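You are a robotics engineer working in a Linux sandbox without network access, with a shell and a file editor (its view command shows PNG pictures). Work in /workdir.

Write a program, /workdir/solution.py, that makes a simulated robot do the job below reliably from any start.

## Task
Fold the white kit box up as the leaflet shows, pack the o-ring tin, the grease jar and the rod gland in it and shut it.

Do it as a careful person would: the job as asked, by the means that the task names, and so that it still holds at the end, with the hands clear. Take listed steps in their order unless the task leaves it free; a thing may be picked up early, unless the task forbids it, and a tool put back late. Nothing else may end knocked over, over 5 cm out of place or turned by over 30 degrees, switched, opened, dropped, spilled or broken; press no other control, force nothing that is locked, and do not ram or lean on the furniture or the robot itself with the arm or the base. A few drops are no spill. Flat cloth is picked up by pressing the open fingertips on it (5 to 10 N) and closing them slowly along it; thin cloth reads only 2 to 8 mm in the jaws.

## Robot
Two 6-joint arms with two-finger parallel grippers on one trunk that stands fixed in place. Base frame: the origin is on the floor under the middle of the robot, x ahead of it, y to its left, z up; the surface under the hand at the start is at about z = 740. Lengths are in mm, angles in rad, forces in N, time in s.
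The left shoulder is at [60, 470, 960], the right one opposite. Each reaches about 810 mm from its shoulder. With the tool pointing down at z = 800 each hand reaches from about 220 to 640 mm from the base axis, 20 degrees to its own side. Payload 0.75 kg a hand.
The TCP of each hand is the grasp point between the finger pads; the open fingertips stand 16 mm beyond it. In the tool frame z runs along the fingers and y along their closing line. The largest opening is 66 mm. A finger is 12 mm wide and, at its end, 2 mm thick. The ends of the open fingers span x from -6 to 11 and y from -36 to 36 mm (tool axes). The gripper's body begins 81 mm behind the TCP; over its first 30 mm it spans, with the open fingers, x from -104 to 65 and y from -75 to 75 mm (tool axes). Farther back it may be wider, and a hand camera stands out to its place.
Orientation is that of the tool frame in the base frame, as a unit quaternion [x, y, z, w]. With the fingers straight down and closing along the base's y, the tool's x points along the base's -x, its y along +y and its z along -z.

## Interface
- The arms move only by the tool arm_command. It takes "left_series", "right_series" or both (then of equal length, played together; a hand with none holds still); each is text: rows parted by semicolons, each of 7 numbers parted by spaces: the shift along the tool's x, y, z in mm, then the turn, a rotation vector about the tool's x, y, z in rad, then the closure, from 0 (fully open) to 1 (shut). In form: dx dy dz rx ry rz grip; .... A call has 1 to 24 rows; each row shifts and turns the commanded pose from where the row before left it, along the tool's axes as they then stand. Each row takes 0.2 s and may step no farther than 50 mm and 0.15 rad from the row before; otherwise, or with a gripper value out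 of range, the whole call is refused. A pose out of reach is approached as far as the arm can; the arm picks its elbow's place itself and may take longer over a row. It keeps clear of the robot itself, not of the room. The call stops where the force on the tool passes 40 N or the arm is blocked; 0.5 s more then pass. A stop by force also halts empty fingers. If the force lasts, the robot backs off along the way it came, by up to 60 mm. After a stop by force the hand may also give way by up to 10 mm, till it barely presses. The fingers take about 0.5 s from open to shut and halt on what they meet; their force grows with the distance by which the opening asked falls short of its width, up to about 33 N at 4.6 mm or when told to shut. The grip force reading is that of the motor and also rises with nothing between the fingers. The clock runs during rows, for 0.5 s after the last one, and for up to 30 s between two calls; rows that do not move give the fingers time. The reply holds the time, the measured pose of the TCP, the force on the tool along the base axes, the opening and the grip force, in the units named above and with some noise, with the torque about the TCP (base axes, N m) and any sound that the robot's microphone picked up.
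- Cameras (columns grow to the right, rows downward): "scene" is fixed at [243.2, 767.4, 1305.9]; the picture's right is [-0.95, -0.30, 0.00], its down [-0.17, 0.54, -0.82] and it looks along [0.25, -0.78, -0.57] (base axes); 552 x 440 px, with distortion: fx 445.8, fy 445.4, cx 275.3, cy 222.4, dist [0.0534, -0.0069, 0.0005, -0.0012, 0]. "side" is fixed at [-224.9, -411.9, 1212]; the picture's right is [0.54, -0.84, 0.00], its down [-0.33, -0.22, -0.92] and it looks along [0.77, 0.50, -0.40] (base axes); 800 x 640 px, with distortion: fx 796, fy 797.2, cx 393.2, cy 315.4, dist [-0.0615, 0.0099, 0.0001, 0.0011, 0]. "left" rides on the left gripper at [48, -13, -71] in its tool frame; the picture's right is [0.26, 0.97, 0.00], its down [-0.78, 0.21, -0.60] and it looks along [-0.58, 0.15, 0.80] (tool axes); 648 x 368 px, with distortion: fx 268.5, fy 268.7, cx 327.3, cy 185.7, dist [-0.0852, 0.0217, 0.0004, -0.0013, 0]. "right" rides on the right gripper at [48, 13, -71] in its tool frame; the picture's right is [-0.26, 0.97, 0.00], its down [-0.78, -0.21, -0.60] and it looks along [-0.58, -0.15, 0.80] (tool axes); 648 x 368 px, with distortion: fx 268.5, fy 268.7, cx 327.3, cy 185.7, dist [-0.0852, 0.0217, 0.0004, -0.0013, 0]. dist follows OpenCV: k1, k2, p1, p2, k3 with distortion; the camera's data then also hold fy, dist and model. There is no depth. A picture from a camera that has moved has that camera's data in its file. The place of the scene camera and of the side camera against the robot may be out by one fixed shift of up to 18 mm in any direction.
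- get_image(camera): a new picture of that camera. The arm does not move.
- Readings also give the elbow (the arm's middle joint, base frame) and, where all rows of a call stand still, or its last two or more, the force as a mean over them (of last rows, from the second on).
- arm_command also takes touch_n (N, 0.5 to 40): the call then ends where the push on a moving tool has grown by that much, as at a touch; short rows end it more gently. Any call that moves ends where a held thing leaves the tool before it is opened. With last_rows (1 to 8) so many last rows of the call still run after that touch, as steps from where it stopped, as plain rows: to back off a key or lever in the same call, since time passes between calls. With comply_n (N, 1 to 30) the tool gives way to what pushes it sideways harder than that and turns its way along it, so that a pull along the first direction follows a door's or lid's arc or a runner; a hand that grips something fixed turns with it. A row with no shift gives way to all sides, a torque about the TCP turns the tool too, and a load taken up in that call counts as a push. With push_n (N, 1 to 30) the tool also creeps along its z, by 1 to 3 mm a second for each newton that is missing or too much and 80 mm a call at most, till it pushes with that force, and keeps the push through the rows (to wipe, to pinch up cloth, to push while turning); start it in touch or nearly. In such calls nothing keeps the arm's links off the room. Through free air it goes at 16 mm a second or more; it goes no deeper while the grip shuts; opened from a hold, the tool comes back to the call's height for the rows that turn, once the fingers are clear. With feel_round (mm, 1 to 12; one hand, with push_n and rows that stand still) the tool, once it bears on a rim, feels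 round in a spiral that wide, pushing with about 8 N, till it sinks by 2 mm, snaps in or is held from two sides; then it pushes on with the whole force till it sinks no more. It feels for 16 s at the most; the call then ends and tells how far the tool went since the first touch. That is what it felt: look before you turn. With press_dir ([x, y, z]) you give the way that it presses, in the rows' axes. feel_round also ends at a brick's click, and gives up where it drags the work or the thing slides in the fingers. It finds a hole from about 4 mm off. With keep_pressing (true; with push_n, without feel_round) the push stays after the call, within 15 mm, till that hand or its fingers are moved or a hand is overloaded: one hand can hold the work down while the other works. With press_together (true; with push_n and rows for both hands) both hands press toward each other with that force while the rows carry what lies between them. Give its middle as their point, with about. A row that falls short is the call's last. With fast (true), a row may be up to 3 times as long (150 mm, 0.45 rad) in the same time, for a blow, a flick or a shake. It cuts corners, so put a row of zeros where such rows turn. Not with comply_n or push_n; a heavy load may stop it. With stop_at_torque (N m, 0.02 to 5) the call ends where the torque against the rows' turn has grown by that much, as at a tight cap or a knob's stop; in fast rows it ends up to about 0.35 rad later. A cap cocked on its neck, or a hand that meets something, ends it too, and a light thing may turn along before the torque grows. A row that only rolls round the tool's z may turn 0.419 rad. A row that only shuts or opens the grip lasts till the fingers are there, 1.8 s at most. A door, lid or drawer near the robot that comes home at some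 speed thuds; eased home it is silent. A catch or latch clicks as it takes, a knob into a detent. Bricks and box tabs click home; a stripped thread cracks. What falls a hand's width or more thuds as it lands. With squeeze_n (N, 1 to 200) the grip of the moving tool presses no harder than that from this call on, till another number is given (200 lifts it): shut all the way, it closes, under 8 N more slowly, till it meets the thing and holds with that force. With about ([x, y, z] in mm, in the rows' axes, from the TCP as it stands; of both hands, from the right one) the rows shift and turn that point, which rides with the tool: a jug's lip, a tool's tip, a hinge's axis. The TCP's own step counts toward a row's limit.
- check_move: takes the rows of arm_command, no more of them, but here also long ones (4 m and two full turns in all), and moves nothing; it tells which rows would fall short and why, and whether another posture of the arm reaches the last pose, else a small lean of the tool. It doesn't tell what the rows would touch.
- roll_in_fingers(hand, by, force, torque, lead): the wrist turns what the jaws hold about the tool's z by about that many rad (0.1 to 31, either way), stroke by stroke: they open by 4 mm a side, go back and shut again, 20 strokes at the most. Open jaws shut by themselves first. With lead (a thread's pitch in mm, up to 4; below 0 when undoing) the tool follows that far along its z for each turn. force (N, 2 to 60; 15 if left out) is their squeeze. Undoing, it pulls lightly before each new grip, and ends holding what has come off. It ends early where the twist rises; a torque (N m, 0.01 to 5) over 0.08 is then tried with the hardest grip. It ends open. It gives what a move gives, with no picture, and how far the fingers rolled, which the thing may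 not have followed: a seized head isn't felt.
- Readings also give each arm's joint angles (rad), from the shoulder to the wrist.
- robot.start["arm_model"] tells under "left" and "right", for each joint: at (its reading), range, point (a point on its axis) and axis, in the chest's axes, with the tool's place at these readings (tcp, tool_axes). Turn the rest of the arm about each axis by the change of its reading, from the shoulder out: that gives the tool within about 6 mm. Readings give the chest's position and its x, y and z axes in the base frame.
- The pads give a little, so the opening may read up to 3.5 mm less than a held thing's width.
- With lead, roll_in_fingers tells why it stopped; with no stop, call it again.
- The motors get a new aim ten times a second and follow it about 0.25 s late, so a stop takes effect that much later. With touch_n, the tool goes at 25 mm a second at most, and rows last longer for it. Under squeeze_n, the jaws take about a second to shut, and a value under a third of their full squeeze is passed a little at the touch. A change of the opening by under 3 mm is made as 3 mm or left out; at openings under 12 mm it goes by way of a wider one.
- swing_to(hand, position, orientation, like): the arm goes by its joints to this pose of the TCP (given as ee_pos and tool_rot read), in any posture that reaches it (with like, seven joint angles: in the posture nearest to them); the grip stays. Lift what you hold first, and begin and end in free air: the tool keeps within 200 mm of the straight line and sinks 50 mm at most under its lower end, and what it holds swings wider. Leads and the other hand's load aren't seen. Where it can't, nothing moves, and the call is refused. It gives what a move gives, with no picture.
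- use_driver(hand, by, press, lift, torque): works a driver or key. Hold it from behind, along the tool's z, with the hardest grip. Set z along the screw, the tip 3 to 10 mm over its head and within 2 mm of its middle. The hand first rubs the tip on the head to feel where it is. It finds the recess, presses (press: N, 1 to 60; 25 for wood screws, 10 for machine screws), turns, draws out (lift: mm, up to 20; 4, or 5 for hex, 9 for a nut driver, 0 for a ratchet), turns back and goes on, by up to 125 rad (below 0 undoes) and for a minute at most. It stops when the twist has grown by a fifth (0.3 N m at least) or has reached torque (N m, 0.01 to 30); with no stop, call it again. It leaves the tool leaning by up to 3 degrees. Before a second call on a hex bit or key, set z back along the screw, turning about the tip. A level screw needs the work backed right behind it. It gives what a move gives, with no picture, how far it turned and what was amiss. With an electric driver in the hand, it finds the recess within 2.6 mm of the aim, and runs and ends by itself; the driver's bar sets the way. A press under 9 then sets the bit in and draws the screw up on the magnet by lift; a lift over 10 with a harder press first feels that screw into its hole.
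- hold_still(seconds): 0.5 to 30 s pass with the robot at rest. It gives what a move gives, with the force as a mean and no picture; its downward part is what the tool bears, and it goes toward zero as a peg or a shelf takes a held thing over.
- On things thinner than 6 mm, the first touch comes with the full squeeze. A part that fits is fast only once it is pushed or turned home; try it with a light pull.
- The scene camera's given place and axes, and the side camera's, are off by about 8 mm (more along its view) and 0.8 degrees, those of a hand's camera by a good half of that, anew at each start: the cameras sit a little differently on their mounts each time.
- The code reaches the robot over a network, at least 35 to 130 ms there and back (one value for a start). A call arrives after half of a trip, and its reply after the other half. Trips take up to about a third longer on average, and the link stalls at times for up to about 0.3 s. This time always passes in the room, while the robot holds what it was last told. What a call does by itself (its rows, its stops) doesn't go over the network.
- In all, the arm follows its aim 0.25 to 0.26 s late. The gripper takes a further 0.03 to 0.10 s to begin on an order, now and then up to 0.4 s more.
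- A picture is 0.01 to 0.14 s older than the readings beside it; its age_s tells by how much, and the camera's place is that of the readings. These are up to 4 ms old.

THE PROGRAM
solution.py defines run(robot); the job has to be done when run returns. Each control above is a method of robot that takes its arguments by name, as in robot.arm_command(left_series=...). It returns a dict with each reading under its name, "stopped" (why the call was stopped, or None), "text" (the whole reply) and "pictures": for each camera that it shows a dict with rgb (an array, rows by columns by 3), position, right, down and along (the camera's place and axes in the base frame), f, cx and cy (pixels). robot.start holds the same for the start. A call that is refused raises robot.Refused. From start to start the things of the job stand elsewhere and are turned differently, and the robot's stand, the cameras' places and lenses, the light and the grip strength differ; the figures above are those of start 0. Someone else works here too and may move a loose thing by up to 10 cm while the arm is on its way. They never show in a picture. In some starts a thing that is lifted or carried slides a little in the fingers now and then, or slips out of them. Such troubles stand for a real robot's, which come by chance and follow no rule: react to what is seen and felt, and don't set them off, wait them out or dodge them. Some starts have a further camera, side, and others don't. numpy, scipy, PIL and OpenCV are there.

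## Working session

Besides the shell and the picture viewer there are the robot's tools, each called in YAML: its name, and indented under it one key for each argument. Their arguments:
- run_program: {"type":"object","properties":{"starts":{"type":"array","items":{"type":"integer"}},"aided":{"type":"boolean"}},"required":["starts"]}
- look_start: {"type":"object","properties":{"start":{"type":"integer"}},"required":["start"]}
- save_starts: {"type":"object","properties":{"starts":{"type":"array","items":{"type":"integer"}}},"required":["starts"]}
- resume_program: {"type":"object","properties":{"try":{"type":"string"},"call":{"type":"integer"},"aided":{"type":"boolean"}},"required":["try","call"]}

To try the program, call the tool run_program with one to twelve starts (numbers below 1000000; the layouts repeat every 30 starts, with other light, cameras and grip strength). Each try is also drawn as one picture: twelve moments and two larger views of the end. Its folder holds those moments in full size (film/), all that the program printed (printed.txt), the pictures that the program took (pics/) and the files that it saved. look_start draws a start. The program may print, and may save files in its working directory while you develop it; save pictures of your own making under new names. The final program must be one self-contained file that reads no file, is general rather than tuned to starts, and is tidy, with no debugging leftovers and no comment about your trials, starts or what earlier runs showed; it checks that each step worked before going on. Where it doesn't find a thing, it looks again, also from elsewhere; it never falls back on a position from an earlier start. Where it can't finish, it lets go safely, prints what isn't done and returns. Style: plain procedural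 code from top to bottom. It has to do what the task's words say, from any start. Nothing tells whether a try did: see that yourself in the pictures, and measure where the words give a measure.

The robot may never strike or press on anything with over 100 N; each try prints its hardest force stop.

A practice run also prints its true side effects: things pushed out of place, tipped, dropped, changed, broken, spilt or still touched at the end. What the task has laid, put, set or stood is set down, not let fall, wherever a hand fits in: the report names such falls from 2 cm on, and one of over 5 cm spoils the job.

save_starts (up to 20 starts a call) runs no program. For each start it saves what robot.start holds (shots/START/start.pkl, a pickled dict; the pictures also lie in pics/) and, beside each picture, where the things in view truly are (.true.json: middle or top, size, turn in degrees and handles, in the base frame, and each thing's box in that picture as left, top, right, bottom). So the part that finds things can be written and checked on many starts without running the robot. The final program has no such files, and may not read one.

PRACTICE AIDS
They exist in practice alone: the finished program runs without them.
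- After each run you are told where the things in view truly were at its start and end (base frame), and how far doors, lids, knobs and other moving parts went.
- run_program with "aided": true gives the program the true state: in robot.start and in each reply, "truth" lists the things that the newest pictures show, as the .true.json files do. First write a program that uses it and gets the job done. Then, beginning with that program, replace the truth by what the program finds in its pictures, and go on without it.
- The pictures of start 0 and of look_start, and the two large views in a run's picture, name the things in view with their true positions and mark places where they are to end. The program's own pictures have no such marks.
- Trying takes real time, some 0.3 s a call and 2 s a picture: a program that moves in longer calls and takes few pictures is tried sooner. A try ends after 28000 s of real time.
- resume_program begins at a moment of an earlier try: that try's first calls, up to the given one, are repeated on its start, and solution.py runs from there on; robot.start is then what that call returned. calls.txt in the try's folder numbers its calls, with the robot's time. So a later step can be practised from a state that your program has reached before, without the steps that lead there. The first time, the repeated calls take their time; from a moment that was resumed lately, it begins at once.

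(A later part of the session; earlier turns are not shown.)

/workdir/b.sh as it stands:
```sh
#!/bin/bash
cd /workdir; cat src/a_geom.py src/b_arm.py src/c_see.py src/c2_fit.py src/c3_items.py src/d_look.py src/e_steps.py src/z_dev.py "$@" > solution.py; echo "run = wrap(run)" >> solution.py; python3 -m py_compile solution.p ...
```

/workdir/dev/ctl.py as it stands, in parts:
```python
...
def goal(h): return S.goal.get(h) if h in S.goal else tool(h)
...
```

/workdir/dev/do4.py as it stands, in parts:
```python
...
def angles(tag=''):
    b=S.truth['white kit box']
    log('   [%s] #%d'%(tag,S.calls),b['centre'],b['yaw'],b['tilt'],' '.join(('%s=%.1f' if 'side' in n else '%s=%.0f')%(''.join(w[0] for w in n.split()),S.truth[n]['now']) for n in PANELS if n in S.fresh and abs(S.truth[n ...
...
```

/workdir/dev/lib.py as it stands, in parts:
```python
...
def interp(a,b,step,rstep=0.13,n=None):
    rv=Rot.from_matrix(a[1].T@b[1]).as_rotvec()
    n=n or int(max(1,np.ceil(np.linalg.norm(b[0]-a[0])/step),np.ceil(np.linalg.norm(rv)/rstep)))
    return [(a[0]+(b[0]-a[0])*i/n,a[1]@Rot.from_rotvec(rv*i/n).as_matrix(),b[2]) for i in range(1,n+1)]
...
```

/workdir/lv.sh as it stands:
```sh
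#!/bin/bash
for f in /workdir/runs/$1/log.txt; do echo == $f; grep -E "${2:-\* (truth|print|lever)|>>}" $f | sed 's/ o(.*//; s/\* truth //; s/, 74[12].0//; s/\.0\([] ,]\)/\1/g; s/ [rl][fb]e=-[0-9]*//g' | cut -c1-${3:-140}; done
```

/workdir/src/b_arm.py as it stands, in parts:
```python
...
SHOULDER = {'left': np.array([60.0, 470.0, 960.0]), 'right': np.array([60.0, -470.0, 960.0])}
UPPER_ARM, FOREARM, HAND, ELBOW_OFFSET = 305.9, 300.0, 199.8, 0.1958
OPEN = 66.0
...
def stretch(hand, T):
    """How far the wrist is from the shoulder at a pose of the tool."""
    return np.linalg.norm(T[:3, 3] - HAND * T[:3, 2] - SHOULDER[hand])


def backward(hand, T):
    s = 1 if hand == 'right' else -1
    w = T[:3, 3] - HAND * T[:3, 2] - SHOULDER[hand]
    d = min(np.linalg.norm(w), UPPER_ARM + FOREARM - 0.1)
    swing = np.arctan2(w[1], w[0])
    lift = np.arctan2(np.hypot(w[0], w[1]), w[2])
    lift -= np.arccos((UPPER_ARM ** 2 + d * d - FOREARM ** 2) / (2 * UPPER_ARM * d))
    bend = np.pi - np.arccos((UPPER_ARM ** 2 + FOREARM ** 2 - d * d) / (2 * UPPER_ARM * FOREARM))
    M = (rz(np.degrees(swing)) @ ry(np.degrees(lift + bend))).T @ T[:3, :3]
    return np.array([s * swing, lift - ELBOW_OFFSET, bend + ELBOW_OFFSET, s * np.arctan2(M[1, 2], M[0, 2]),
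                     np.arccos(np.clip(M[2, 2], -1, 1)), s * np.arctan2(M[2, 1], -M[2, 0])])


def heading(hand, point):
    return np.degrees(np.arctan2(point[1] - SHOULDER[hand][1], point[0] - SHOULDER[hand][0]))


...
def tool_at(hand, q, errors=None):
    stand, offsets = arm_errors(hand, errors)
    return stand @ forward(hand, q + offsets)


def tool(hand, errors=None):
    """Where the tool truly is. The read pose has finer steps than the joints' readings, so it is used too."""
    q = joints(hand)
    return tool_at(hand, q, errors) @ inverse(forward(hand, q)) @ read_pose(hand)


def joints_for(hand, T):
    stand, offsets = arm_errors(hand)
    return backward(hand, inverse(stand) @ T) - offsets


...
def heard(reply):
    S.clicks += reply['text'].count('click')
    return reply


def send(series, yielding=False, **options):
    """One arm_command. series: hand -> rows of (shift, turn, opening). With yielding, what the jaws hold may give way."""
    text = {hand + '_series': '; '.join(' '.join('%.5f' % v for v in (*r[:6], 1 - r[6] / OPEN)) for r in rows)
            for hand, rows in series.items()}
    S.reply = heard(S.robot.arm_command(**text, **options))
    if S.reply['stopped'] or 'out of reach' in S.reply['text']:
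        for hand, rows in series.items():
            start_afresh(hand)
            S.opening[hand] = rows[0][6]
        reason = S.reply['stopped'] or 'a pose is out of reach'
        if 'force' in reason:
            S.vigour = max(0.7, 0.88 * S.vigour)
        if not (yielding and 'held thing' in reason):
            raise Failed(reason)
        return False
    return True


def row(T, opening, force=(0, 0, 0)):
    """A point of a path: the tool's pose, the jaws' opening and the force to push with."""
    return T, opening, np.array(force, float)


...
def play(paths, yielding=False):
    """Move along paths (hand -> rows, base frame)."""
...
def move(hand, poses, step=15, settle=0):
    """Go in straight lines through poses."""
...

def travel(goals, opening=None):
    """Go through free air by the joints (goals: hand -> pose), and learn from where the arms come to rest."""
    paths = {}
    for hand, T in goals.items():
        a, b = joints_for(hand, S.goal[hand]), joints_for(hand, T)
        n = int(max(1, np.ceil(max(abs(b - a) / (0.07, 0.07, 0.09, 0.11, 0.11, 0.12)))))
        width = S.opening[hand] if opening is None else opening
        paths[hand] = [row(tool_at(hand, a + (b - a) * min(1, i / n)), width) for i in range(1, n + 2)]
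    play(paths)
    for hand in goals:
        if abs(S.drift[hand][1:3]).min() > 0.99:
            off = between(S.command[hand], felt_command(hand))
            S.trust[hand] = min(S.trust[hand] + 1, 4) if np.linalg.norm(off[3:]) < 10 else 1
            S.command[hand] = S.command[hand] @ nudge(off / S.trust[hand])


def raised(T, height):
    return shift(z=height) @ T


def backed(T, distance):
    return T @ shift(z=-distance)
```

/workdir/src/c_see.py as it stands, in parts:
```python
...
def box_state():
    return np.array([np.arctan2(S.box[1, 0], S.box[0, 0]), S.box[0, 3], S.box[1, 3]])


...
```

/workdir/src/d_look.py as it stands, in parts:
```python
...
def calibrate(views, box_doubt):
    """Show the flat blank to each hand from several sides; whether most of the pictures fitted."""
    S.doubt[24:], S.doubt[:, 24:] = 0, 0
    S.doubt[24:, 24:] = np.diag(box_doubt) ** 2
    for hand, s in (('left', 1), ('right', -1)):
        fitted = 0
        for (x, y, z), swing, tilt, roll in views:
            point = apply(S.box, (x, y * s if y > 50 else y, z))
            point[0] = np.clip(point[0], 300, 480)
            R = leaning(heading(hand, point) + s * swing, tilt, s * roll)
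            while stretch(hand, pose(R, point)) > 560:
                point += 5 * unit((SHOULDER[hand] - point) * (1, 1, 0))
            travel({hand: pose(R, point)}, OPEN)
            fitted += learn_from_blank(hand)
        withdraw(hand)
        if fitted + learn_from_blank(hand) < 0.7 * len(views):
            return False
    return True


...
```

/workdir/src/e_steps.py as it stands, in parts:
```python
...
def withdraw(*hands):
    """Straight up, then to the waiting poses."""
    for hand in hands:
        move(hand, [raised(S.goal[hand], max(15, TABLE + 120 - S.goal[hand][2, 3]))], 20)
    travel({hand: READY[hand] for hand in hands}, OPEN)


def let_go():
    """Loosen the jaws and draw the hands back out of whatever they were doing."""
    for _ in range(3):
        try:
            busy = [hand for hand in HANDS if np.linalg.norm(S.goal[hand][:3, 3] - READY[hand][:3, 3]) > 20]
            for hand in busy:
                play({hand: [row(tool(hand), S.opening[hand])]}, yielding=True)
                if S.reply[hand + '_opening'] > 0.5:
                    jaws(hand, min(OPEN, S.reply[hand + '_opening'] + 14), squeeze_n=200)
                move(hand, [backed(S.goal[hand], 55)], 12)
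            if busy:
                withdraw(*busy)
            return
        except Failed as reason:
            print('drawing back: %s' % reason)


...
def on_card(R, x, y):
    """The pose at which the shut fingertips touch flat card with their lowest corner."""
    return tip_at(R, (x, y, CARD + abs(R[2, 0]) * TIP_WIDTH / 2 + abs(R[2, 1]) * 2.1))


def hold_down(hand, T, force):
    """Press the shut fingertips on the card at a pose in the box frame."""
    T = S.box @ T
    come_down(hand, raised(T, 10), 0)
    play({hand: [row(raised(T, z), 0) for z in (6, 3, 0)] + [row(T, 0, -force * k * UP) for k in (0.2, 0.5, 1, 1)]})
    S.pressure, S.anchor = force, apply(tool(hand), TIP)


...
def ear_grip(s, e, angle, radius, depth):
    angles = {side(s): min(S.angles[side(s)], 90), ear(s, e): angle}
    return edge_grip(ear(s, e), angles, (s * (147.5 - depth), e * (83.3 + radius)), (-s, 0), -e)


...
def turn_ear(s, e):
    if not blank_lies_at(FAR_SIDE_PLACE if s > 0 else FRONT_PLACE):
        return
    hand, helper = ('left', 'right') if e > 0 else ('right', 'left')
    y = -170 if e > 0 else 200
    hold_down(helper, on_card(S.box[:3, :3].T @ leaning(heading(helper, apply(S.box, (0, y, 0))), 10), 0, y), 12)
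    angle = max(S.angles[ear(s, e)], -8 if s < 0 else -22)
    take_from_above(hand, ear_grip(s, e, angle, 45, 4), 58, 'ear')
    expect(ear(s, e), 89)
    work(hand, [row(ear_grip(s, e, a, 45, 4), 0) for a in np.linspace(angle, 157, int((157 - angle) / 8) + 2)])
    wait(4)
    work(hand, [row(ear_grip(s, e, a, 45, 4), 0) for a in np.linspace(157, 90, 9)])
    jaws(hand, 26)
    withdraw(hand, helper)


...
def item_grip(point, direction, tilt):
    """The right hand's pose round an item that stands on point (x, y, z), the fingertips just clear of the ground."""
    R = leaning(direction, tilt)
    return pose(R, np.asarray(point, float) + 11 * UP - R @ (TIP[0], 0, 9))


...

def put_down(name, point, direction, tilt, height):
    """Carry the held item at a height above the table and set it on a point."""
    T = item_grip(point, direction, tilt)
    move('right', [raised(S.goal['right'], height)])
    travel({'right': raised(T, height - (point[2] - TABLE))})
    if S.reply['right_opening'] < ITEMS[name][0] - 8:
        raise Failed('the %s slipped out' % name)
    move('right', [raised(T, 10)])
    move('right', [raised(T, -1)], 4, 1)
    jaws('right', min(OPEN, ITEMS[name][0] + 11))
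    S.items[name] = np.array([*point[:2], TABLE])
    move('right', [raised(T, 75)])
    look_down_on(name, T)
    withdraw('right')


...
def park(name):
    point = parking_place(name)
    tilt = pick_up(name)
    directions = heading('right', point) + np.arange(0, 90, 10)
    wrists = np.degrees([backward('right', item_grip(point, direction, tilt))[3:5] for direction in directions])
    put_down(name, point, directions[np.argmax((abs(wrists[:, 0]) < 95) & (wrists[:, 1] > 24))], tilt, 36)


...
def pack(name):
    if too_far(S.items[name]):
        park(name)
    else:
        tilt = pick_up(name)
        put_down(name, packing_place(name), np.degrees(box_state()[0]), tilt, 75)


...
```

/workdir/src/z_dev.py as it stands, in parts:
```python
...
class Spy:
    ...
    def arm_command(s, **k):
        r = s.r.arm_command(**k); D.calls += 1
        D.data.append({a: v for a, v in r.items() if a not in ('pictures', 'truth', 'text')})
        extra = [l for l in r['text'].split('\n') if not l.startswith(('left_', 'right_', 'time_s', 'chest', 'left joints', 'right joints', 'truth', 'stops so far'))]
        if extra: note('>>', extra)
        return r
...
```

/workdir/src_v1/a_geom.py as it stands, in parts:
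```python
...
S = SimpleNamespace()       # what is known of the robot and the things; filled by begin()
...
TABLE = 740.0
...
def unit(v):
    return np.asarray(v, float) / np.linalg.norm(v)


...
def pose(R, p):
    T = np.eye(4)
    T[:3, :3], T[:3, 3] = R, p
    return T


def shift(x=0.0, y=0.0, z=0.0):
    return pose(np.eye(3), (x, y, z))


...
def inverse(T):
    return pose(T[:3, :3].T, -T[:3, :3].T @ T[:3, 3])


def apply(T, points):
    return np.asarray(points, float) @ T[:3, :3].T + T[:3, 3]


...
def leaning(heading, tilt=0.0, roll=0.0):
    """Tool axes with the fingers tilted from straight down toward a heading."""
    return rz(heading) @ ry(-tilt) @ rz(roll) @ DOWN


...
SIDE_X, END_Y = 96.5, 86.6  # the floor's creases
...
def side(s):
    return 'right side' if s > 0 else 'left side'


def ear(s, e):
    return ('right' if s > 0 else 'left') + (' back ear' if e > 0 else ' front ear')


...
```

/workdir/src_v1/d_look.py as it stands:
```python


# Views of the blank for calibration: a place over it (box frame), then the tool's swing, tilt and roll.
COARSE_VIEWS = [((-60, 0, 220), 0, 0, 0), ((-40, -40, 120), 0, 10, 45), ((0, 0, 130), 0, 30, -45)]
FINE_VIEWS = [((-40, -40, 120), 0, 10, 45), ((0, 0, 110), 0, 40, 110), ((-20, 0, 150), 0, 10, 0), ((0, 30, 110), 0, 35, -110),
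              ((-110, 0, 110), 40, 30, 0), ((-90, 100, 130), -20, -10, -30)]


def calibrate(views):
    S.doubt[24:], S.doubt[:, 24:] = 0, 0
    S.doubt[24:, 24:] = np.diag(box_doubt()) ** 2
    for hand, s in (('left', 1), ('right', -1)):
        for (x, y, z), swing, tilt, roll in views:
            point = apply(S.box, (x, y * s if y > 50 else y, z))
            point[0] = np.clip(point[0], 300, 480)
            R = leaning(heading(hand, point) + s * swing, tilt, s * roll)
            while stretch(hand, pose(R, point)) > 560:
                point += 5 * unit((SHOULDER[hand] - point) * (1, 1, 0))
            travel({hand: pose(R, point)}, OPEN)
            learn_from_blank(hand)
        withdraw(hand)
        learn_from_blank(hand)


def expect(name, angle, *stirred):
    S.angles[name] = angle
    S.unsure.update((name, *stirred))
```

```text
truly, at the start (base frame, mm): white kit box middle [445.0, 60.0, 741.0], turned -14.0 degrees; o-ring tin middle [352.0, -178.0, 751.0], turned 108.0 degrees; white kit box inside top [445.0, 61.0, 743.0], turned -14.0 degrees; grease jar middle [617.0, -69.0, 752.0], turned -118.0 degrees; rod gland middle [543.0, -188.0, 751.0], turned 108.0 degrees; white kit box left side middle [326.0, 90.0, 741.0], turned to 0.0 degrees (shut 90.0, open 0.0); white kit box inner wall middle [403.0, -108.0, 741.0], turned to -0.0 degrees (shut 90.0, open 0.0); white kit box wall top middle [410.0, -79.0, 741.0], turned to -0.0 degrees (shut 90.0, open 0.0); white kit box left back ear middle [353.0, 199.0, 741.0], turned to 0.0 degrees (shut 90.0, open 0.0); white kit box left front ear middle [298.0, -20.0, 741.0], turned to -0.0 degrees (shut 90.0, open 0.0); white kit box front wall middle [418.0, -50.0, 741.0], turned to -0.0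 degrees (shut 90.0, open 0.0); white kit box back wall middle [473.0, 170.0, 741.0], turned to -0.0 degrees (shut 90.0, open 0.0); white kit box right front ear middle [537.0, -79.0, 741.0], turned to -0.0 degrees (shut 90.0, open 0.0); white kit box left lid wing middle [390.0, 305.0, 741.0], turned to 0.0 degrees (shut 90.0, open 0.0); white kit box right side middle [565.0, 30.0, 741.0], turned to 0.0 degrees (shut 90.0, open 0.0); white kit box lid middle [499.0, 274.0, 741.0], turned to 0.0 degrees (shut 90.0, open 0.0)
truly, at the end (base frame, mm): white kit box middle [364.0, -11.0, 741.0], turned -15.0 degrees; o-ring tin middle [313.0, -7.0, 754.0], turned 58.0 degrees; white kit box inside top [364.0, -9.0, 743.0], turned -15.0 degrees; grease jar middle [371.0, 2.0, 755.0], turned -130.0 degrees; rod gland middle [411.0, -34.0, 754.0], turned 63.0 degrees; white kit box wall top middle [342.0, -91.0, 795.0], turned to 84.5 degrees (shut 90.0, open 0.0); white kit box front wall middle [341.0, -94.0, 768.0], turned to 89.5 degrees (shut 90.0, open 0.0); white kit box lid flap middle [344.0, -83.0, 772.0], turned to 87.2 degrees (shut 90.0, open 0.0); white kit box inner wall middle [343.0, -87.0, 769.0], turned to 94.7 degrees (shut 90.0, open 0.0); white kit box left front ear middle [277.0, -73.0, 768.0], turned to 89.6 degrees (shut 90.0, open 0.0); white kit box right front ear middle [407.0, -109.0, 768.0], turned to 89.6 degrees (shut 90.0, open 0.0); white kit box lid middle [366.0, -4.0, 794.0], turned to 92.5 degrees (shut 90.0, open 0.0); white kit box left lid wing middle [276.0, 17.0, 774.0], turned to 89.7 degrees (shut 90.0, open 0.0); white kit box left side middle [271.0, 15.0, 768.0], turned to 90.1 degrees (shut 90.0, open 0.0); white kit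 box right lid wing middle [454.0, -31.0, 774.0], turned to 88.1 degrees (shut 90.0, open 0.0); white kit box right side middle [457.0, -36.0, 768.0], turned to 89.7 degrees (shut 90.0, open 0.0)
truly, parts that move: white kit box left side turns from 90 (shut) to 0 (open) degrees: 0 at the start, 0 to 149.3 on the way, 90.1 at the end; white kit box inner wall turns from 90 (shut) to 0 (open) degrees: -0 at the start, -0 to 111 on the way, 94.7 at the end; white kit box wall top turns from 90 (shut) to 0 (open) degrees: -0 at the start, -0.4 to 97.8 on the way, 84.5 at the end; white kit box left back ear turns from 90 (shut) to 0 (open) degrees: 0 at the start, -37.3 to 157.2 on the way, 89.5 at the end; white kit box left front ear turns from 90 (shut) to 0 (open) degrees: -0 at the start, -37.4 to 156.6 on the way, 89.6 at the end; white kit box front wall turns from 90 (shut) to 0 (open) degrees: -0 at the start, -0.4 to 90.5 on the way, 89.5 at the end; white kit box back wall turns from 90 (shut) to 0 (open) degrees: -0 at the start, -1.2 to 90.5 on the way, 87.6 at the end; white kit box right front ear turns from 90 (shut) to 0 (open) degrees: -0 at the start, -70.8 to 156.4 on the way, 89.6 at the end
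The box is folded, packed and shut.

start 55: the program ran to its end; ended at 1165 s after 585 calls; force stops 0; side effects: none; picture: runs/090_start55/film.png
truly, at the start (base frame, mm): white kit box middle [457.0, 94.0, 741.0], turned -10.0 degrees; o-ring tin middle [354.0, -175.0, 751.0], turned 141.0 degrees; white kit box inside top [457.0, 95.0, 743.0], turned -10.0 degrees; grease jar middle [446.0, -170.0, 752.0], turned 18.0 degrees; rod gland middle [527.0, -206.0, 751.0], turned 103.0 degrees; white kit box left side middle [335.0, 115.0, 741.0], turned to 0.0 degrees (shut 90.0, open 0.0); white kit box left front ear middle [316.0, 4.0, 741.0], turned to -0.0 degrees (shut 90.0, open 0.0); white kit box left back ear middle [355.0, 226.0, 741.0], turned to 0.0 degrees (shut 90.0, open 0.0); white kit box inner wall middle [427.0, -76.0, 741.0], turned to -0.0 degrees (shut 90.0, open 0.0); white kit box front wall middle [437.0, -18.0, 741.0], turned to -0.0 degrees (shut 90.0, open 0.0); white kit box wall top middle [432.0, -47.0, 741.0], turned to -0.0 degrees (shut 90.0, open 0.0); white kit box back wall middle [476.0, 205.0, 741.0], turned to -0.0 degrees (shut 90.0, open 0.0); white kit box left lid wing middle [384.0, 334.0, 741.0], turned to 0.0 degrees (shut 90.0, open 0.0); white kit box right side middle [578.0, 73.0, 741.0], turned to 0.0 degrees (shut 90.0, open 0.0); white kit box right front ear middle [559.0, -38.0, 741.0], turned to -0.0 degrees (shut 90.0, open 0.0); white kit box lid middle [494.0, 312.0, 741.0], turned to 0.0 degrees (shut 90.0, open 0.0)
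truly, at the end (base frame, mm): white kit box middle [364.0, -18.0, 741.0], turned -16.0 degrees; o-ring tin middle [315.0, -15.0, 754.0], turned 120.0 degrees; white kit box inside top [365.0, -16.0, 743.0], turned -16.0 degrees; grease jar middle [373.0, -8.0, 755.0], turned -36.0 degrees; rod gland middle [412.0, -42.0, 754.0], turned 29.0 degrees; white kit box wall top middle [342.0, -98.0, 795.0], turned to 84.6 degrees (shut 90.0, open 0.0); white kit box front wall middle [341.0, -101.0, 768.0], turned to 89.5 degrees (shut 90.0, open 0.0); white kit box lid flap middle [344.0, -90.0, 772.0], turned to 87.2 degrees (shut 90.0, open 0.0); white kit box inner wall middle [343.0, -94.0, 769.0], turned to 94.6 degrees (shut 90.0, open 0.0); white kit box left front ear middle [277.0, -80.0, 768.0], turned to 89.6 degrees (shut 90.0, open 0.0); white kit box right front ear middle [406.0, -116.0, 768.0], turned to 89.6 degrees (shut 90.0, open 0.0); white kit box lid middle [366.0, -11.0, 794.0], turned to 92.6 degrees (shut 90.0, open 0.0); white kit box left lid wing middle [276.0, 11.0, 774.0], turned to 89.1 degrees (shut 90.0, open 0.0); white kit box left side middle [271.0, 9.0, 768.0], turned to 89.8 degrees (shut 90.0, open 0.0); white kit box right lid wing middle [454.0, -39.0, 774.0], turned to 88.1 degrees (shut 90.0, open 0.0); white kit box right side middle [457.0, -44.0, 768.0], turned to 89.9 degrees (shut 90.0, open 0.0)
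truly, parts that move: white kit box left side turns from 90 (shut) to 0 (open) degrees: 0 at the start, 0 to 158.7 on the way, 89.8 at the end; white kit box left front ear turns from 90 (shut) to 0 (open) degrees: -0 at the start, -70.4 to 156.6 on the way, 89.6 at the end; white kit box left back ear turns from 90 (shut) to 0 (open) degrees: 0 at the start, -70.4 to 156.4 on the way, 89.5 at the end; white kit box inner wall turns from 90 (shut) to 0 (open) degrees: -0 at the start, -0 to 109.8 on the way, 94.6 at the end; white kit box front wall turns from 90 (shut) to 0 (open) degrees: -0 at the start, -0.4 to 90.5 on the way, 89.5 at the end; white kit box wall top turns from 90 (shut) to 0 (open) degrees: -0 at the start, -0.4 to 97.6 on the way, 84.6 at the end; white kit box back wall turns from 90 (shut) to 0 (open) degrees: -0 at the start, -4 to 90.5 on the way, 87.6 at the end; white kit box left lid wing turns from 90 (shut) to 0 (open) degrees: 0 at the start, 0 to 153.2 on the way, 89.1 at the end
making room for the blank: the jaws missed the rod gland; trying again
The box is folded, packed and shut.

start 56: the program ran to its end; ended at 1172 s after 609 calls; force stops 0; side effects: none; picture: runs/090_start56/film.png
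truly, at the start (base frame, mm): white kit box middle [388.0, 42.0, 741.0], turned -6.0 degrees; o-ring tin middle [306.0, -241.0, 751.0], turned -98.0 degrees; white kit box inside top [388.0, 44.0, 743.0], turned -6.0 degrees; grease jar middle [536.0, -163.0, 752.0], turned 99.0 degrees; rod gland middle [406.0, -210.0, 751.0], turned -26.0 degrees; white kit box left side middle [265.0, 54.0, 741.0], turned to 0.0 degrees (shut 90.0, open 0.0); white kit box left back ear middle [276.0, 166.0, 741.0], turned to 0.0 degrees (shut 90.0, open 0.0); white kit box left front ear middle [255.0, -58.0, 741.0], turned to -0.0 degrees (shut 90.0, open 0.0); white kit box back wall middle [399.0, 155.0, 741.0], turned to -0.0 degrees (shut 90.0, open 0.0); white kit box inner wall middle [371.0, -129.0, 741.0], turned to -0.0 degrees (shut 90.0, open 0.0); white kit box front wall middle [377.0, -70.0, 741.0], turned to -0.0 degrees (shut 90.0, open 0.0); white kit box wall top middle [374.0, -100.0, 741.0], turned to -0.0 degrees (shut 90.0, open 0.0); white kit box left lid wing middle [298.0, 277.0, 741.0], turned to 0.0 degrees (shut 90.0, open 0.0); white kit box right front ear middle [499.0, -82.0, 741.0], turned to -0.0 degrees (shut 90.0, open 0.0); white kit box right side middle [511.0, 30.0, 741.0], turned to 0.0 degrees (shut 90.0, open 0.0); white kit box lid middle [410.0, 263.0, 741.0], turned to 0.0 degrees (shut 90.0, open 0.0)
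truly, at the end (base frame, mm): white kit box middle [365.0, -14.0, 741.0], turned -15.0 degrees; o-ring tin middle [314.0, -11.0, 754.0], turned -105.0 degrees; white kit box inside top [366.0, -13.0, 743.0], turned -15.0 degrees; grease jar middle [374.0, -4.0, 755.0], turned 51.0 degrees; rod gland middle [412.0, -36.0, 754.0], turned -81.0 degrees; white kit box wall top middle [344.0, -95.0, 795.0], turned to 86.1 degrees (shut 90.0, open 0.0); white kit box front wall middle [343.0, -98.0, 768.0], turned to 89.5 degrees (shut 90.0, open 0.0); white kit box lid flap middle [346.0, -87.0, 774.0], turned to 87.7 degrees (shut 90.0, open 0.0); white kit box inner wall middle [345.0, -92.0, 769.0], turned to 93.1 degrees (shut 90.0, open 0.0); white kit box left front ear middle [279.0, -78.0, 768.0], turned to 89.6 degrees (shut 90.0, open 0.0); white kit box right front ear middle [409.0, -112.0, 768.0], turned to 89.6 degrees (shut 90.0, open 0.0); white kit box lid middle [367.0, -8.0, 795.0], turned to 92.0 degrees (shut 90.0, open 0.0); white kit box left lid wing middle [277.0, 13.0, 774.0], turned to 89.2 degrees (shut 90.0, open 0.0); white kit box left side middle [272.0, 10.0, 768.0], turned to 89.8 degrees (shut 90.0, open 0.0); white kit box right lid wing middle [456.0, -35.0, 775.0], turned to 88.0 degrees (shut 90.0, open 0.0); white kit box right side middle [458.0, -39.0, 768.0], turned to 89.8 degrees (shut 90.0, open 0.0)
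truly, parts that move: white kit box left side turns from 90 (shut) to 0 (open) degrees: 0 at the start, 0 to 159.2 on the way, 89.8 at the end; white kit box left back ear turns from 90 (shut) to 0 (open) degrees: 0 at the start, -72.1 to 157.1 on the way, 89.5 at the end; white kit box left front ear turns from 90 (shut) to 0 (open) degrees: -0 at the start, -72.2 to 156.7 on the way, 89.6 at the end; white kit box back wall turns from 90 (shut) to 0 (open) degrees: -0 at the start, -2.3 to 90.5 on the way, 87.6 at the end; white kit box inner wall turns from 90 (shut) to 0 (open) degrees: -0 at the start, -0 to 109.6 on the way, 93.1 at the end; white kit box front wall turns from 90 (shut) to 0 (open) degrees: -0 at the start, -0.5 to 90.5 on the way, 89.5 at the end; white kit box wall top turns from 90 (shut) to 0 (open) degrees: -0 at the start, -0.3 to 97.8 on the way, 86.1 at the end; white kit box left lid wing turns from 90 (shut) to 0 (open) degrees: 0 at the start, 0 to 153.3 on the way, 89.2 at the end
The box is folded, packed and shut.

start 57: the program ran to its end; ended at 1231 s after 620 calls; force stops 0; side effects: none; picture: runs/090_start57/film.png
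truly, at the start (base frame, mm): white kit box middle [435.0, 185.0, 741.0], turned 23.0 degrees; o-ring tin middle [516.0, -78.0, 751.0], turned -131.0 degrees; white kit box inside top [434.0, 186.0, 743.0], turned 23.0 degrees; grease jar middle [343.0, -143.0, 752.0], turned 161.0 degrees; rod gland middle [418.0, -72.0, 751.0], turned -53.0 degrees; white kit box left side middle [321.0, 137.0, 741.0], turned to 0.0 degrees (shut 90.0, open 0.0); white kit box back wall middle [391.0, 289.0, 741.0], turned to -0.0 degrees (shut 90.0, open 0.0); white kit box left back ear middle [278.0, 241.0, 741.0], turned to 0.0 degrees (shut 90.0, open 0.0); white kit box front wall middle [478.0, 80.0, 741.0], turned to -0.0 degrees (shut 90.0, open 0.0); white kit box left front ear middle [365.0, 33.0, 741.0], turned to -0.0 degrees (shut 90.0, open 0.0); white kit box right side middle [549.0, 232.0, 741.0], turned to 0.0 degrees (shut 90.0, open 0.0); white kit box lid middle [350.0, 389.0, 741.0], turned to 0.0 degrees (shut 90.0, open 0.0); white kit box wall top middle [490.0, 52.0, 741.0], turned to -0.0 degrees (shut 90.0, open 0.0); white kit box left lid wing middle [244.0, 349.0, 741.0], turned to 0.0 degrees (shut 90.0, open 0.0); white kit box right back ear middle [505.0, 336.0, 741.0], turned to 0.0 degrees (shut 90.0, open 0.0); white kit box inner wall middle [501.0, 25.0, 741.0], turned to -0.0 degrees (shut 90.0, open 0.0)
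truly, at the end (base frame, mm): white kit box middle [362.0, -11.0, 741.0], turned -16.0 degrees; o-ring tin middle [313.0, -6.0, 754.0], turned 173.0 degrees; white kit box inside top [362.0, -9.0, 743.0], turned -16.0 degrees; grease jar middle [369.0, 3.0, 755.0], turned 106.0 degrees; rod gland middle [409.0, -34.0, 754.0], turned -116.0 degrees; white kit box wall top middle [340.0, -91.0, 795.0], turned to 84.7 degrees (shut 90.0, open 0.0); white kit box front wall middle [339.0, -94.0, 768.0], turned to 89.5 degrees (shut 90.0, open 0.0); white kit box lid flap middle [342.0, -83.0, 774.0], turned to 87.8 degrees (shut 90.0, open 0.0); white kit box inner wall middle [341.0, -87.0, 769.0], turned to 94.5 degrees (shut 90.0, open 0.0); white kit box left front ear middle [275.0, -73.0, 768.0], turned to 89.6 degrees (shut 90.0, open 0.0); white kit box right front ear middle [405.0, -109.0, 768.0], turned to 89.6 degrees (shut 90.0, open 0.0); white kit box lid middle [364.0, -4.0, 795.0], turned to 91.8 degrees (shut 90.0, open 0.0); white kit box left lid wing middle [274.0, 17.0, 775.0], turned to 89.2 degrees (shut 90.0, open 0.0); white kit box left side middle [269.0, 15.0, 768.0], turned to 89.8 degrees (shut 90.0, open 0.0); white kit box right lid wing middle [452.0, -32.0, 775.0], turned to 88.0 degrees (shut 90.0, open 0.0); white kit box right side middle [455.0, -36.0, 768.0], turned to 89.8 degrees (shut 90.0, open 0.0)
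truly, parts that move: white kit box left side turns from 90 (shut) to 0 (open) degrees: 0 at the start, 0 to 159.1 on the way, 89.8 at the end; white kit box back wall turns from 90 (shut) to 0 (open) degrees: -0 at the start, -3.8 to 90.5 on the way, 87.6 at the end; white kit box left back ear turns from 90 (shut) to 0 (open) degrees: 0 at the start, -72 to 156.8 on the way, 89.5 at the end; white kit box front wall turns from 90 (shut) to 0 (open) degrees: -0 at the start, -0.4 to 90.5 on the way, 89.5 at the end; white kit box left front ear turns from 90 (shut) to 0 (open) degrees: -0 at the start, -72.1 to 156.7 on the way, 89.6 at the end; white kit box right side turns from 90 (shut) to 0 (open) degrees: 0 at the start, 0 to 158.6 on the way, 89.8 at the end; white kit box lid turns from 90 (shut) to 0 (open) degrees: 0 at the start, -11.3 to 94.3 on the way, 91.8 at the end; white kit box wall top turns from 90 (shut) to 0 (open) degrees: -0 at the start, -0.4 to 97.6 on the way, 84.7 at the end
The box is folded, packed and shut.
```

```bash
cd /workdir; ./lv.sh 090_start48 '\* (look|print|crash|end)|>>' 150 | head -34; grep -h '>>' runs/090_*/log.txt | grep -v "click, click" | cut -c1-100; grep 'look' runs/090_*/log.txt | grep -v start48 | grep -E 'q0\.[0-7]|q0.8[0-3]' | cut -c1-170
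```

```text
== /workdir/runs/090_start48/log.txt
#95 * look 308 166 42.5 q0.82 off -0.5 7 -7 
#109 * look 433 46 5 q0.94 off 0 9 1 
#123 * look 434 37 0.2 q0.95 off 0.2 8 1 
#182 * look 441 43 -0.8 q0.97 off 0.2 6 2 ls=17
#200 * look 441 46 -0.5 q0.97 off -0.5 7 1 ls=91
#214 * look 369 26 -0.3 q0.95 off -0.3 7 2 
#241 * look 351 29 0.2 q0.94 off 0.2 6 1 rs=18
#255 * look 343 18 -0.7 q0.94 off 0.3 6 1 
#271 * look 339 14 0.2 q0.93 off 0.2 6 1 rs=87(0)
#289 * look 375 13 6.3 q0.94 off 0.3 8 1 rs=75 rbe=80(-24)(-24)
#303 * look 345 16 1.4 q0.93 off -0.6 7 1 
#312 * print turning in the right front ear: a pose is out of reach; trying again
#322 * look 345 16 1.6 q0.93 off -0.4 6 1
#331 * print turning in the right front ear: a pose is out of reach; trying again
#341 * look 346 17 1.6 q0.93 off -0.4 6 1
#350 * print turning in the right front ear: a pose is out of reach; trying again
#356 * print drawing back: a pose is out of reach
#358 * print drawing back: a pose is out of reach
#360 * print drawing back: a pose is out of reach
#362 * look 345 19 1.4 q0.67 off -0.6 6 3 iw=7(1)
#365 * look 346 18 1.6 q0.84 off -0.4 7 1
#375 * print turning in the right front ear: a pose is out of reach; trying again
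#379 * print drawing back: a pose is out of reach
#383 * print drawing back: a pose is out of reach
#387 * print drawing back: a pose is out of reach
#389 * look 346 19 1.5 q0.79 off -0.5 6 3(-33)
#392 * look 347 18 1.6 q0.86 off -0.4 7 2
#402 * print turning in the right front ear: a pose is out of reach; trying again
#406 * print drawing back: a pose is out of reach
#410 * print drawing back: a pose is out of reach
#414 * print drawing back: a pose is out of reach
#416 * look 345 19 1.3 q0.75 off -0.7 5 2
#419 * look 346 18 1.5 q0.87 off -0.5 6 1
#382 >> ['stopped in row 11 (right hand): the held thing left the tool; the commanded pose is now th
```

View /workdir/runs/090_start48/film.png

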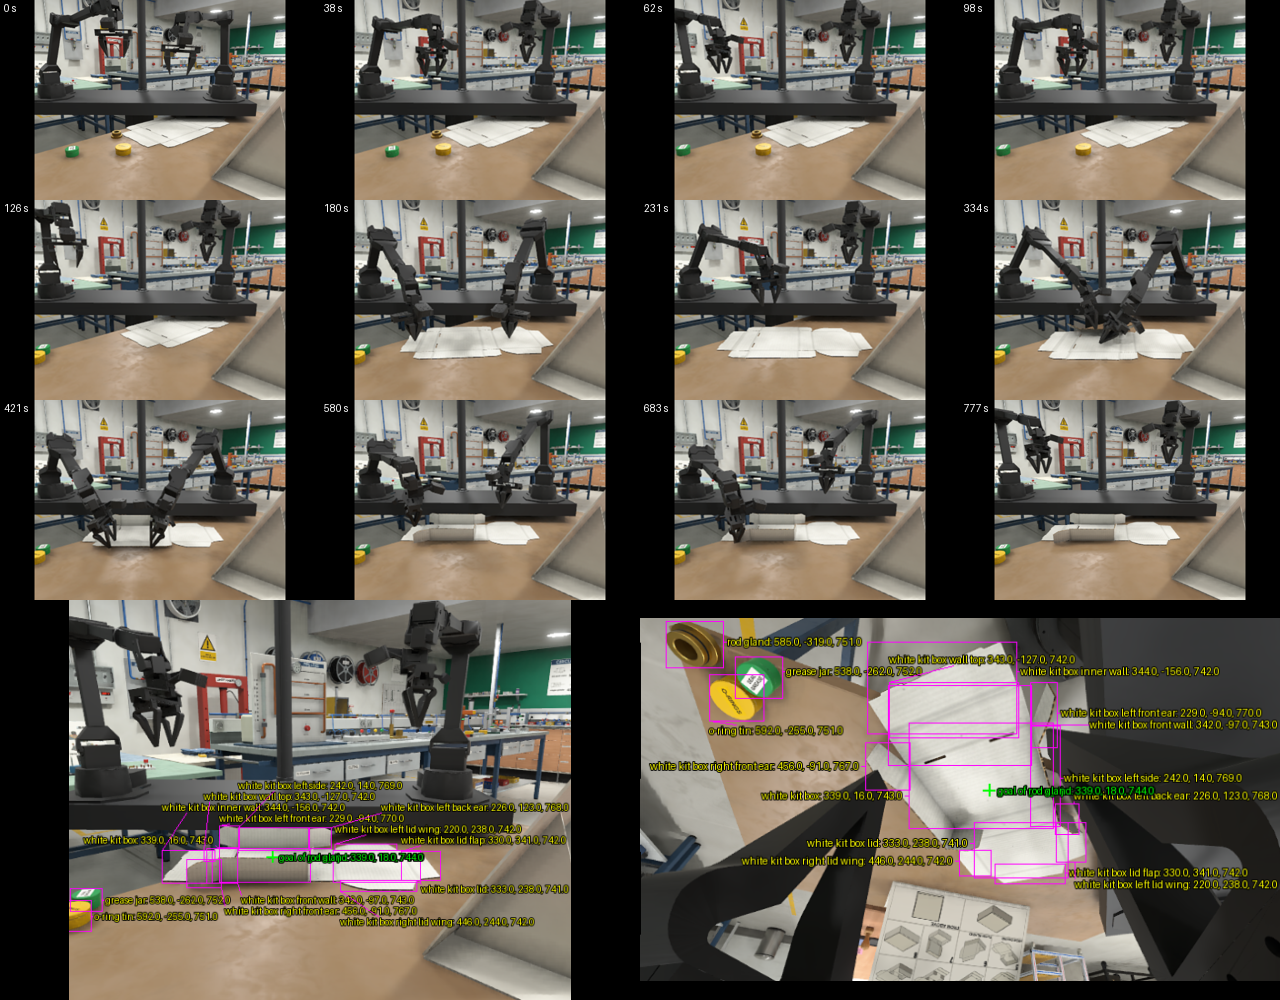

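```bash
cd /workdir && sed -n '/^#9[6-9] /,/^#125 /p' runs/090_start48/log.txt | grep -E "hold_down [rl]|slide_blank [rl]" | cut -c1-130; sed -n '/^#200 /,/^#350 /p' runs/090_start48/log.txt | grep -E "hold_down [rl]|turn_ear|stand_side/fold|let_go" | cut -c1-135 | head -48
```

```text
#99     slide_blank/hold_down r t=146 at [ -59.2 -115.3   21.4] err [-0.9  0.7  1. ] F [-3.0, -6.0, 16.8] op 0.0 d 509
#103     slide_blank/hold_down l t=153 at [ 55.6 148.7  18.7] err [ 0.2  1.4 -0.1] F [3.7, -4.9, 19.7] op 0.0 d 246
#104     slide_blank r t=158 at [-109.9 -229.6   19.3] err [-0.9  3.9  0.5] F [-10.1, -10.4, 12.5] op 0.0 d 508
#104     slide_blank l t=158 at [ 155.9 -127.    18.8] err [ 0.6  1.9 -0.9] F [-4.5, 5.2, 13.3] op 0.0 d 509
#113     slide_blank/hold_down r t=173 at [   1.1 -169.1   19.8] err [-0.2 -0.1  0.5] F [10.7, 10.6, 17.0] op 0.0 d 508
#117     slide_blank/hold_down l t=180 at [  1.1 199.   18. ] err [-1.1  0.7 -0.7] F [4.1, -2.1, 15.8] op 0.0 d 423
#118     slide_blank r t=182 at [ -13.  -176.5   19.5] err [-0.3 -2.4  0.7] F [7.1, 3.6, 8.4] op 0.0 d 507
#118     slide_blank l t=182 at [ 19.3 189.2  18. ] err [-2.9 -1.7 -0.8] F [-12.1, 4.6, 11.5] op 0.0 d 444
#204     blank_lies_at/slide_blank/hold_down r t=360 at [   1.4 -170.3   19.3] err [-0.3 -1.8  0.3] F [6.4, 6.1, 19.3] op 0.0 d 508
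#208     blank_lies_at/slide_blank/hold_down l t=367 at [  2.2 199.3  17.9] err [-0.3  0.6 -0.8] F [5.7, -2.1, 16.3] op 0.0 d 446
#245     blank_lies_at/slide_blank/hold_down r t=447 at [   1.  -113.5   19.2] err [-0.7 -0.8  0.4] F [3.8, 3.6, 18.6] op 0.0 d 484
#249     blank_lies_at/slide_blank/hold_down l t=453 at [  1.6 198.8  18.3] err [-0.6  0.6 -0.4] F [-3.1, 2.7, 14.4] op 0.0 d 380
#259     raise_side/stand_side/hold_down r t=468 at [-35.2   1.9  19.2] err [-0.2  0.2 -0.2] F [3.3, 0.5, 16.1] op 0.0 d 437
#263     stand_side/fold_over l t=479 at [59.4 44.  51.6] err [-1.9  0.7 -2.6] F [4.0, -0.9, 5.6] op 30.0 d 484
#263     stand_side/fold_over r t=479 at [-37.   -0.2  19.3] err [-2.  -2.  -0.1] F [2.6, 4.0, 10.2] op 0.0 d 437
#264     stand_side/fold_over l t=481 at [59.5 46.6 45.3] err [5.9 3.3 0.8] F [10.1, -2.9, 19.6] op 29.2 d 479
#264     stand_side/fold_over r t=481 at [-35.    1.7  19.1] err [-2.  -2.3 -0.3] F [7.4, 7.3, 11.0] op 0.0 d 437
#266     stand_side/fold_over l t=488 at [96.2 42.9 96.7] err [ 0.4  0.3 -0.4] F [16.8, -10.7, -6.1] op 39.6 d 482
#266     stand_side/fold_over r t=488 at [-35.6   1.2  19.2] err [-2.6 -2.8 -0.2] F [5.2, 5.6, 11.4] op 0.0 d 437
#275     turn_ear/hold_down r t=503 at [  -6.6 -179.2    7.7] err [ -6.6  -9.1 -12.1] F [2.2, 2.3, 4.7] op 0.0 d 385
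#279     turn_ear/take_from_above/move l t=509 at [114.6 121.5  47.8] err [ 0.  -0.9  0.3] F [4.2, -3.0, 5.8] op 57.7 d 523
#281     turn_ear l t=516 at [74.6 38.4 48.1] err [-7.7 -6.  -1. ] F [-20.1, 16.9, 1.6] op 1.1 d 554
#283     turn_ear l t=524 at [56.6 83.9 50.6] err [-0.1  0.6  0.3] F [13.8, -15.5, -4.5] op 1.1 d 508
#285     turn_ear/withdraw/move l t=526 at [ 57.5  84.1 119.2] err [ 0.8  0.8 -0.8] F [-1.1, 1.1, -9.0] op 26.3 d 517
#286     turn_ear/withdraw/move r t=528 at [  -0.2 -169.2  120.5] err [-0.1  0.9  0.5] F [-1.4, -0.8, -8.7] op 0.0 d 397
#287     turn_ear/withdraw/travel l t=533 at [ -9.1 305.2 309.9] err [-0.9 -0.8 -0.1] F [13.0, -8.2, 3.8] op 65.9 d 418
#287     turn_ear/withdraw/travel r t=533 at [ -59.4 -224.4  265.8] err [-1.3 -0.6  0.8] F [4.7, 5.4, -0.8] op 65.9 d 394
#293     blank_lies_at/slide_blank/hold_down r t=542 at [   2.1 -114.    19.4] err [-0.  -0.9  0.6] F [5.8, 7.3, 17.6] op 0.0 d 496
#297     blank_lies_at/slide_blank/hold_down l t=548 at [  1.6 198.7  18.2] err [-0.2  0.8 -0.6] F [8.4, -5.3, 18.7] op 0.0 d 393
#298     turn_ear/blank_lies_at/slide_blank r t=550 at [ -45.4 -105.9   19.5] err [ 0.4 -2.9  0.7] F [7.0, 6.9, 0.0] op 0.0 d 469
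#298     turn_ear/blank_lies_at/slide_blank l t=550 at [-11.9 207.7  18.1] err [-3.2  2.  -0.6] F [-0.7, -0.8, -1.7] op 0.0 d 380
#307     turn_ear/hold_down l t=564 at [ -0.5 199.8  19.5] err [-0.5 -0.2 -0.4] F [3.2, -2.0, 20.7] op 0.0 d 343
#311     turn_ear/take_from_above/move r t=571 at [ 119.8 -125.2   41. ] err [-1.7 -2.7 -3.2] F [-9.3, -7.8, 4.0] op 58.1 d 581
#312     turn_ear r t=572 at [ 120.3 -124.6   39.1] err [-1.2 -2.2 -5.1] F [-14.8, -13.1, 2.8] op 1.9 d 581
#313     fold_tray/let_go l t=573 at [ -0.7 199.5  19.4] err [-0.1 -0.3 -0.1] F [0.4, 1.9, 12.0] op 0.0 d 342
#314     let_go/move l t=575 at [ -8.3 206.4  72. ] err [-0.7 -0.2 -1.6] F [9.9, -8.0, -8.2] op 0.0 d 336
#315     fold_tray/let_go r t=576 at [ 120.8 -124.2   39.2] err [0.4 0.4 0.1] F [-21.2, -18.5, 3.4] op 1.9 d 581
#317     let_go/move r t=578 at [ 131.9 -125.3   91. ] err [-0.3 -0.8 -1.7] F [-19.8, -15.0, -0.9] op 15.9 d 594
#318     let_go/withdraw/move l t=580 at [ -7.7 204.9 119.7] err [-0.1 -1.7 -0.3] F [-0.7, 1.1, -10.2] op 0.0 d 346
#319     let_go/withdraw/move r t=581 at [ 133.  -124.8  119.8] err [ 0.8 -0.4 -0.2] F [-1.9, -1.1, -7.8] op 15.9 d 598
#320     let_go/withdraw/travel l t=585 at [ -8.3 304.1 310.8] err [-0.6 -0.   0.8] F [2.6, -1.8, -7.3] op 65.9 d 418
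#320     let_go/withdraw/travel r t=585 at [ -69.6 -224.5  265.1] err [-0.9  0.   0.1] F [9.9, 10.2, 3.4] op 65.9 d 394
#326     turn_ear/hold_down l t=593 at [ -1.2 201.5  19.7] err [-1.2  1.4 -0.2] F [1.7, 0.1, 21.8] op 0.0 d 342
#330     turn_ear/take_from_above/move r t=600 at [ 122.9 -123.    43.6] err [ 1.  -0.6 -0.3] F [4.3, 3.6, 3.8] op 57.7 d 583
#331     turn_ear r t=601 at [ 121.3 -123.4   40.6] err [-0.6 -0.9 -3.4] F [7.8, 5.2, 4.5] op 1.9 d 583
#332     fold_tray/let_go l t=602 at [ -1.5 201.2  19.4] err [-0.3 -0.3 -0.2] F [5.7, -3.8, -2.8] op 0.0 d 341
#333     let_go/move l t=604 at [ -9.5 207.7  71.6] err [-1.3 -0.3 -2.2] F [8.7, -8.1, -8.3] op 0.0 d 335
#334     fold_tray/let_go r t=604 at [ 121.6 -123.3   40.3] err [0.3 0.2 0.2] F [-21.0, -18.0, 2.0] op 1.9 d 584
#336     let_go/move r t=608 at [ 133.4 -123.1   93.1] err [-0.1  0.4 -0.6] F [-24.3, -18.8, -0.4] op 15.9 d 597
#337     let_go/withdraw/move l t=609 at [ -9.5 206.1 118.9] err [-1.4 -1.9 -1.1] F [-1.3, 1.0, -9.3] op 0.0 d 345
#338     let_go/withdraw/move r t=610 at [ 134.5 -123.9  120.5] err [ 1.1 -0.3  0.5] F [-1.8, -0.7, -7.1] op 15.9 d 601
#339     let_go/withdraw/travel l t=614 at [ -6.7 303.1 309.7] err [-0.  -0.8 -0.3] F [1.9, -1.5, -6.8] op 65.9 d 418
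#339     let_go/withdraw/travel r t=614 at [ -69. -225.  265.] err [ 0.3 -0.4 -0. ] F [9.9, 9.5, 2.9] op 65.9 d 394
#345     turn_ear/hold_down l t=622 at [ -0.8 200.6  19.6] err [-0.7  0.6 -0.3] F [4.1, -3.0, 22.0] op 0.0 d 342
#349     turn_ear/take_from_above/move r t=629 at [ 123.  -123.5   43.1] err [ 0.4 -1.1 -0.4] F [0.4, 0.7, 5.3] op 58.1 d 588
#350     turn_ear r t=630 at [ 122.3 -123.9   41.3] err [-0.3 -1.5 -2.2] F [-7.4, -4.8, 4.4] op 1.9 d 588
```

```bash
cd /workdir && ls runs/090_start48; grep -lE "slipped|thud|held thing left.*" runs/*/log.txt | wc -l; grep -E "print (pack|making)" runs/*/log.txt | grep -vE "jaws missed" | cut -c1-200 | tail; grep -E "heard:" runs/0[6-9]*/log.txt | grep -v click | cut -c1-160 | tail
```

```text
calls.txt
coarse.pkl
data.pkl
film
film.png
fine.pkl
log.pkl
log.txt
pics
printed.txt
sides.pkl
solution.py
14
runs/069_start4/log.txt:#533 * print packing the rod gland: stopped in row 4 (right hand): the held thing left the tool; the commanded pose is now the measured one; trying again
runs/087_start10/log.txt:#35 * print making room for the blank: stopped in row 3 (right hand): the held thing left the tool; the commanded pose is now the measured one; trying again
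runs/064_start3/log.txt:#680 >> ['heard: thud']
```

```bash
cd /workdir && cp -r src src_v2 && python3 - <<'E'
import re
def sub(f, a, b):
    s = open(f).read(); assert s.count(a) == 1, (f, a, s.count(a)); open(f, 'w').write(s.replace(a, b))
B, E, Dl = 'src/b_arm.py', 'src/e_steps.py', 'src/d_look.py'
sub(B, '''def backward(hand, T):''', '''def within_reach(hand, T, most=595):
    """The pose, drawn level toward the shoulder as far as the arm needs."""
    while stretch(hand, T) > most:
        T = shift(*3 * unit((SHOULDER[hand] - T[:3, 3] + HAND * T[:3, 2])[:2])) @ T
    return T


def backward(hand, T):''')
sub(B, '''    S.reply = heard(S.robot.arm_command(**text, **options))
''', '''    try:
        S.reply = heard(S.robot.arm_command(**text, **options))
    except S.robot.Refused as refusal:
        S.reply = {**S.reply, 'stopped': str(refusal)}
''')
sub(B, '''def travel(goals, opening=None):
    """Go through free air by the joints (goals: hand -> pose), and learn from where the arms come to rest."""
    paths = {}
    for hand, T in goals.items():
        a, b = joints_for(hand, S.goal[hand]), joints_for(hand, T)
        n = int(max(1, np.ceil(max(abs(b - a) / (0.07, 0.07, 0.09, 0.11, 0.11, 0.12)))))
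        width = S.opening[hand] if opening is None else opening
        paths[hand] = [row(tool_at(hand, a + (b - a) * min(1, i / n)), width) for i in range(1, n + 2)]
    play(paths)
''', '''def by_joints(hand, T):
    """Poses that lead to a pose with all the joints turning evenly."""
    a, b = joints_for(hand, S.goal[hand]), joints_for(hand, T)
    n = int(max(1, np.ceil(max(abs(b - a) / (0.07, 0.07, 0.09, 0.11, 0.11, 0.12)))))
    return [tool_at(hand, a + (b - a) * i / n) for i in range(1, n + 1)]


def travel(goals, opening=None):
    """Go through free air (goals: hand -> pose), and learn from where the arms come to rest."""
    paths = {}
    for hand, T in goals.items():
        poses = by_joints(hand, T)
        paths[hand] = [row(P, S.opening[hand] if opening is None else opening) for P in poses + poses[-1:]]
    play(paths)
''')
sub(Dl, '''            while stretch(hand, pose(R, point)) > 560:
                point += 5 * unit((SHOULDER[hand] - point) * (1, 1, 0))
            travel({hand: pose(R, point)}, OPEN)
''', '''            travel({hand: within_reach(hand, pose(R, point), 560)}, OPEN)
''')
sub(E, '''        move(hand, [raised(S.goal[hand], max(15, TABLE + 120 - S.goal[hand][2, 3]))], 20)
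''', '''        move(hand, [within_reach(hand, raised(S.goal[hand], max(15, TABLE + 120 - S.goal[hand][2, 3])))], 20)
''')
sub(E, '''play({hand: [row(tool(hand), S.opening[hand])]}, yielding=True)''', '''play({hand: [row(within_reach(hand, tool(hand), 600), S.opening[hand])]}, yielding=True)''')
sub(E, '''move(hand, [backed(S.goal[hand], 55)], 12)''', '''move(hand, [within_reach(hand, backed(S.goal[hand], 55))], 12)''')
sub(E, '''    angles = {side(s): min(S.angles[side(s)], 90), ear(s, e): angle}''', '''    angles = {side(s): np.clip(S.angles[side(s)], 86, 90), ear(s, e): angle}''')
sub(E, '''    y = -170 if e > 0 else 200
    hold_down(helper, on_card(S.box[:3, :3].T @ leaning(heading(helper, apply(S.box, (0, y, 0))), 10), 0, y), 12)
''', '''    x, y, tilt = (45, -120, 30) if e > 0 else (0, 200, 10)
    hold_down(helper, on_card(S.box[:3, :3].T @ leaning(heading(helper, apply(S.box, (x, y, 0))), tilt), x, y), 12)
''')
sub(E, '''def put_down(name, point, direction, tilt, height):
    """Carry the held item at a height above the table and set it on a point."""
    T = item_grip(point, direction, tilt)
    move('right', [raised(S.goal['right'], height)])
    travel({'right': raised(T, height - (point[2] - TABLE))})
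''', '''def carrying_height(T):
    """Just enough to clear the other items, and the box's walls once they stand."""
    x, y, _ = abs(apply(inverse(S.box), T[:3, 3]))
    return np.interp(max(x - SIDE_X, y - END_Y), (55, 95), (72 if S.locked else 36, 36))


def put_down(name, point, direction, tilt):
    """Carry the held item to a point and set it down there."""
    start, T = S.goal['right'], item_grip(point, direction, tilt)
    path = [raised(P, start[2, 3] - P[2, 3] + carrying_height(P)) for P in [start] + by_joints('right', T)]
    move('right', path[:-1], 18)
    travel({'right': path[-1]})
''')
sub(E, '''(wrists[:, 1] > 24))], tilt, 36)''', '''(wrists[:, 1] > 24))], tilt)''')
sub(E, '''np.degrees(box_state()[0]), tilt, 75)''', '''np.degrees(box_state()[0]), tilt)''')
E
./b.sh && echo ok
```

```text
ok
```

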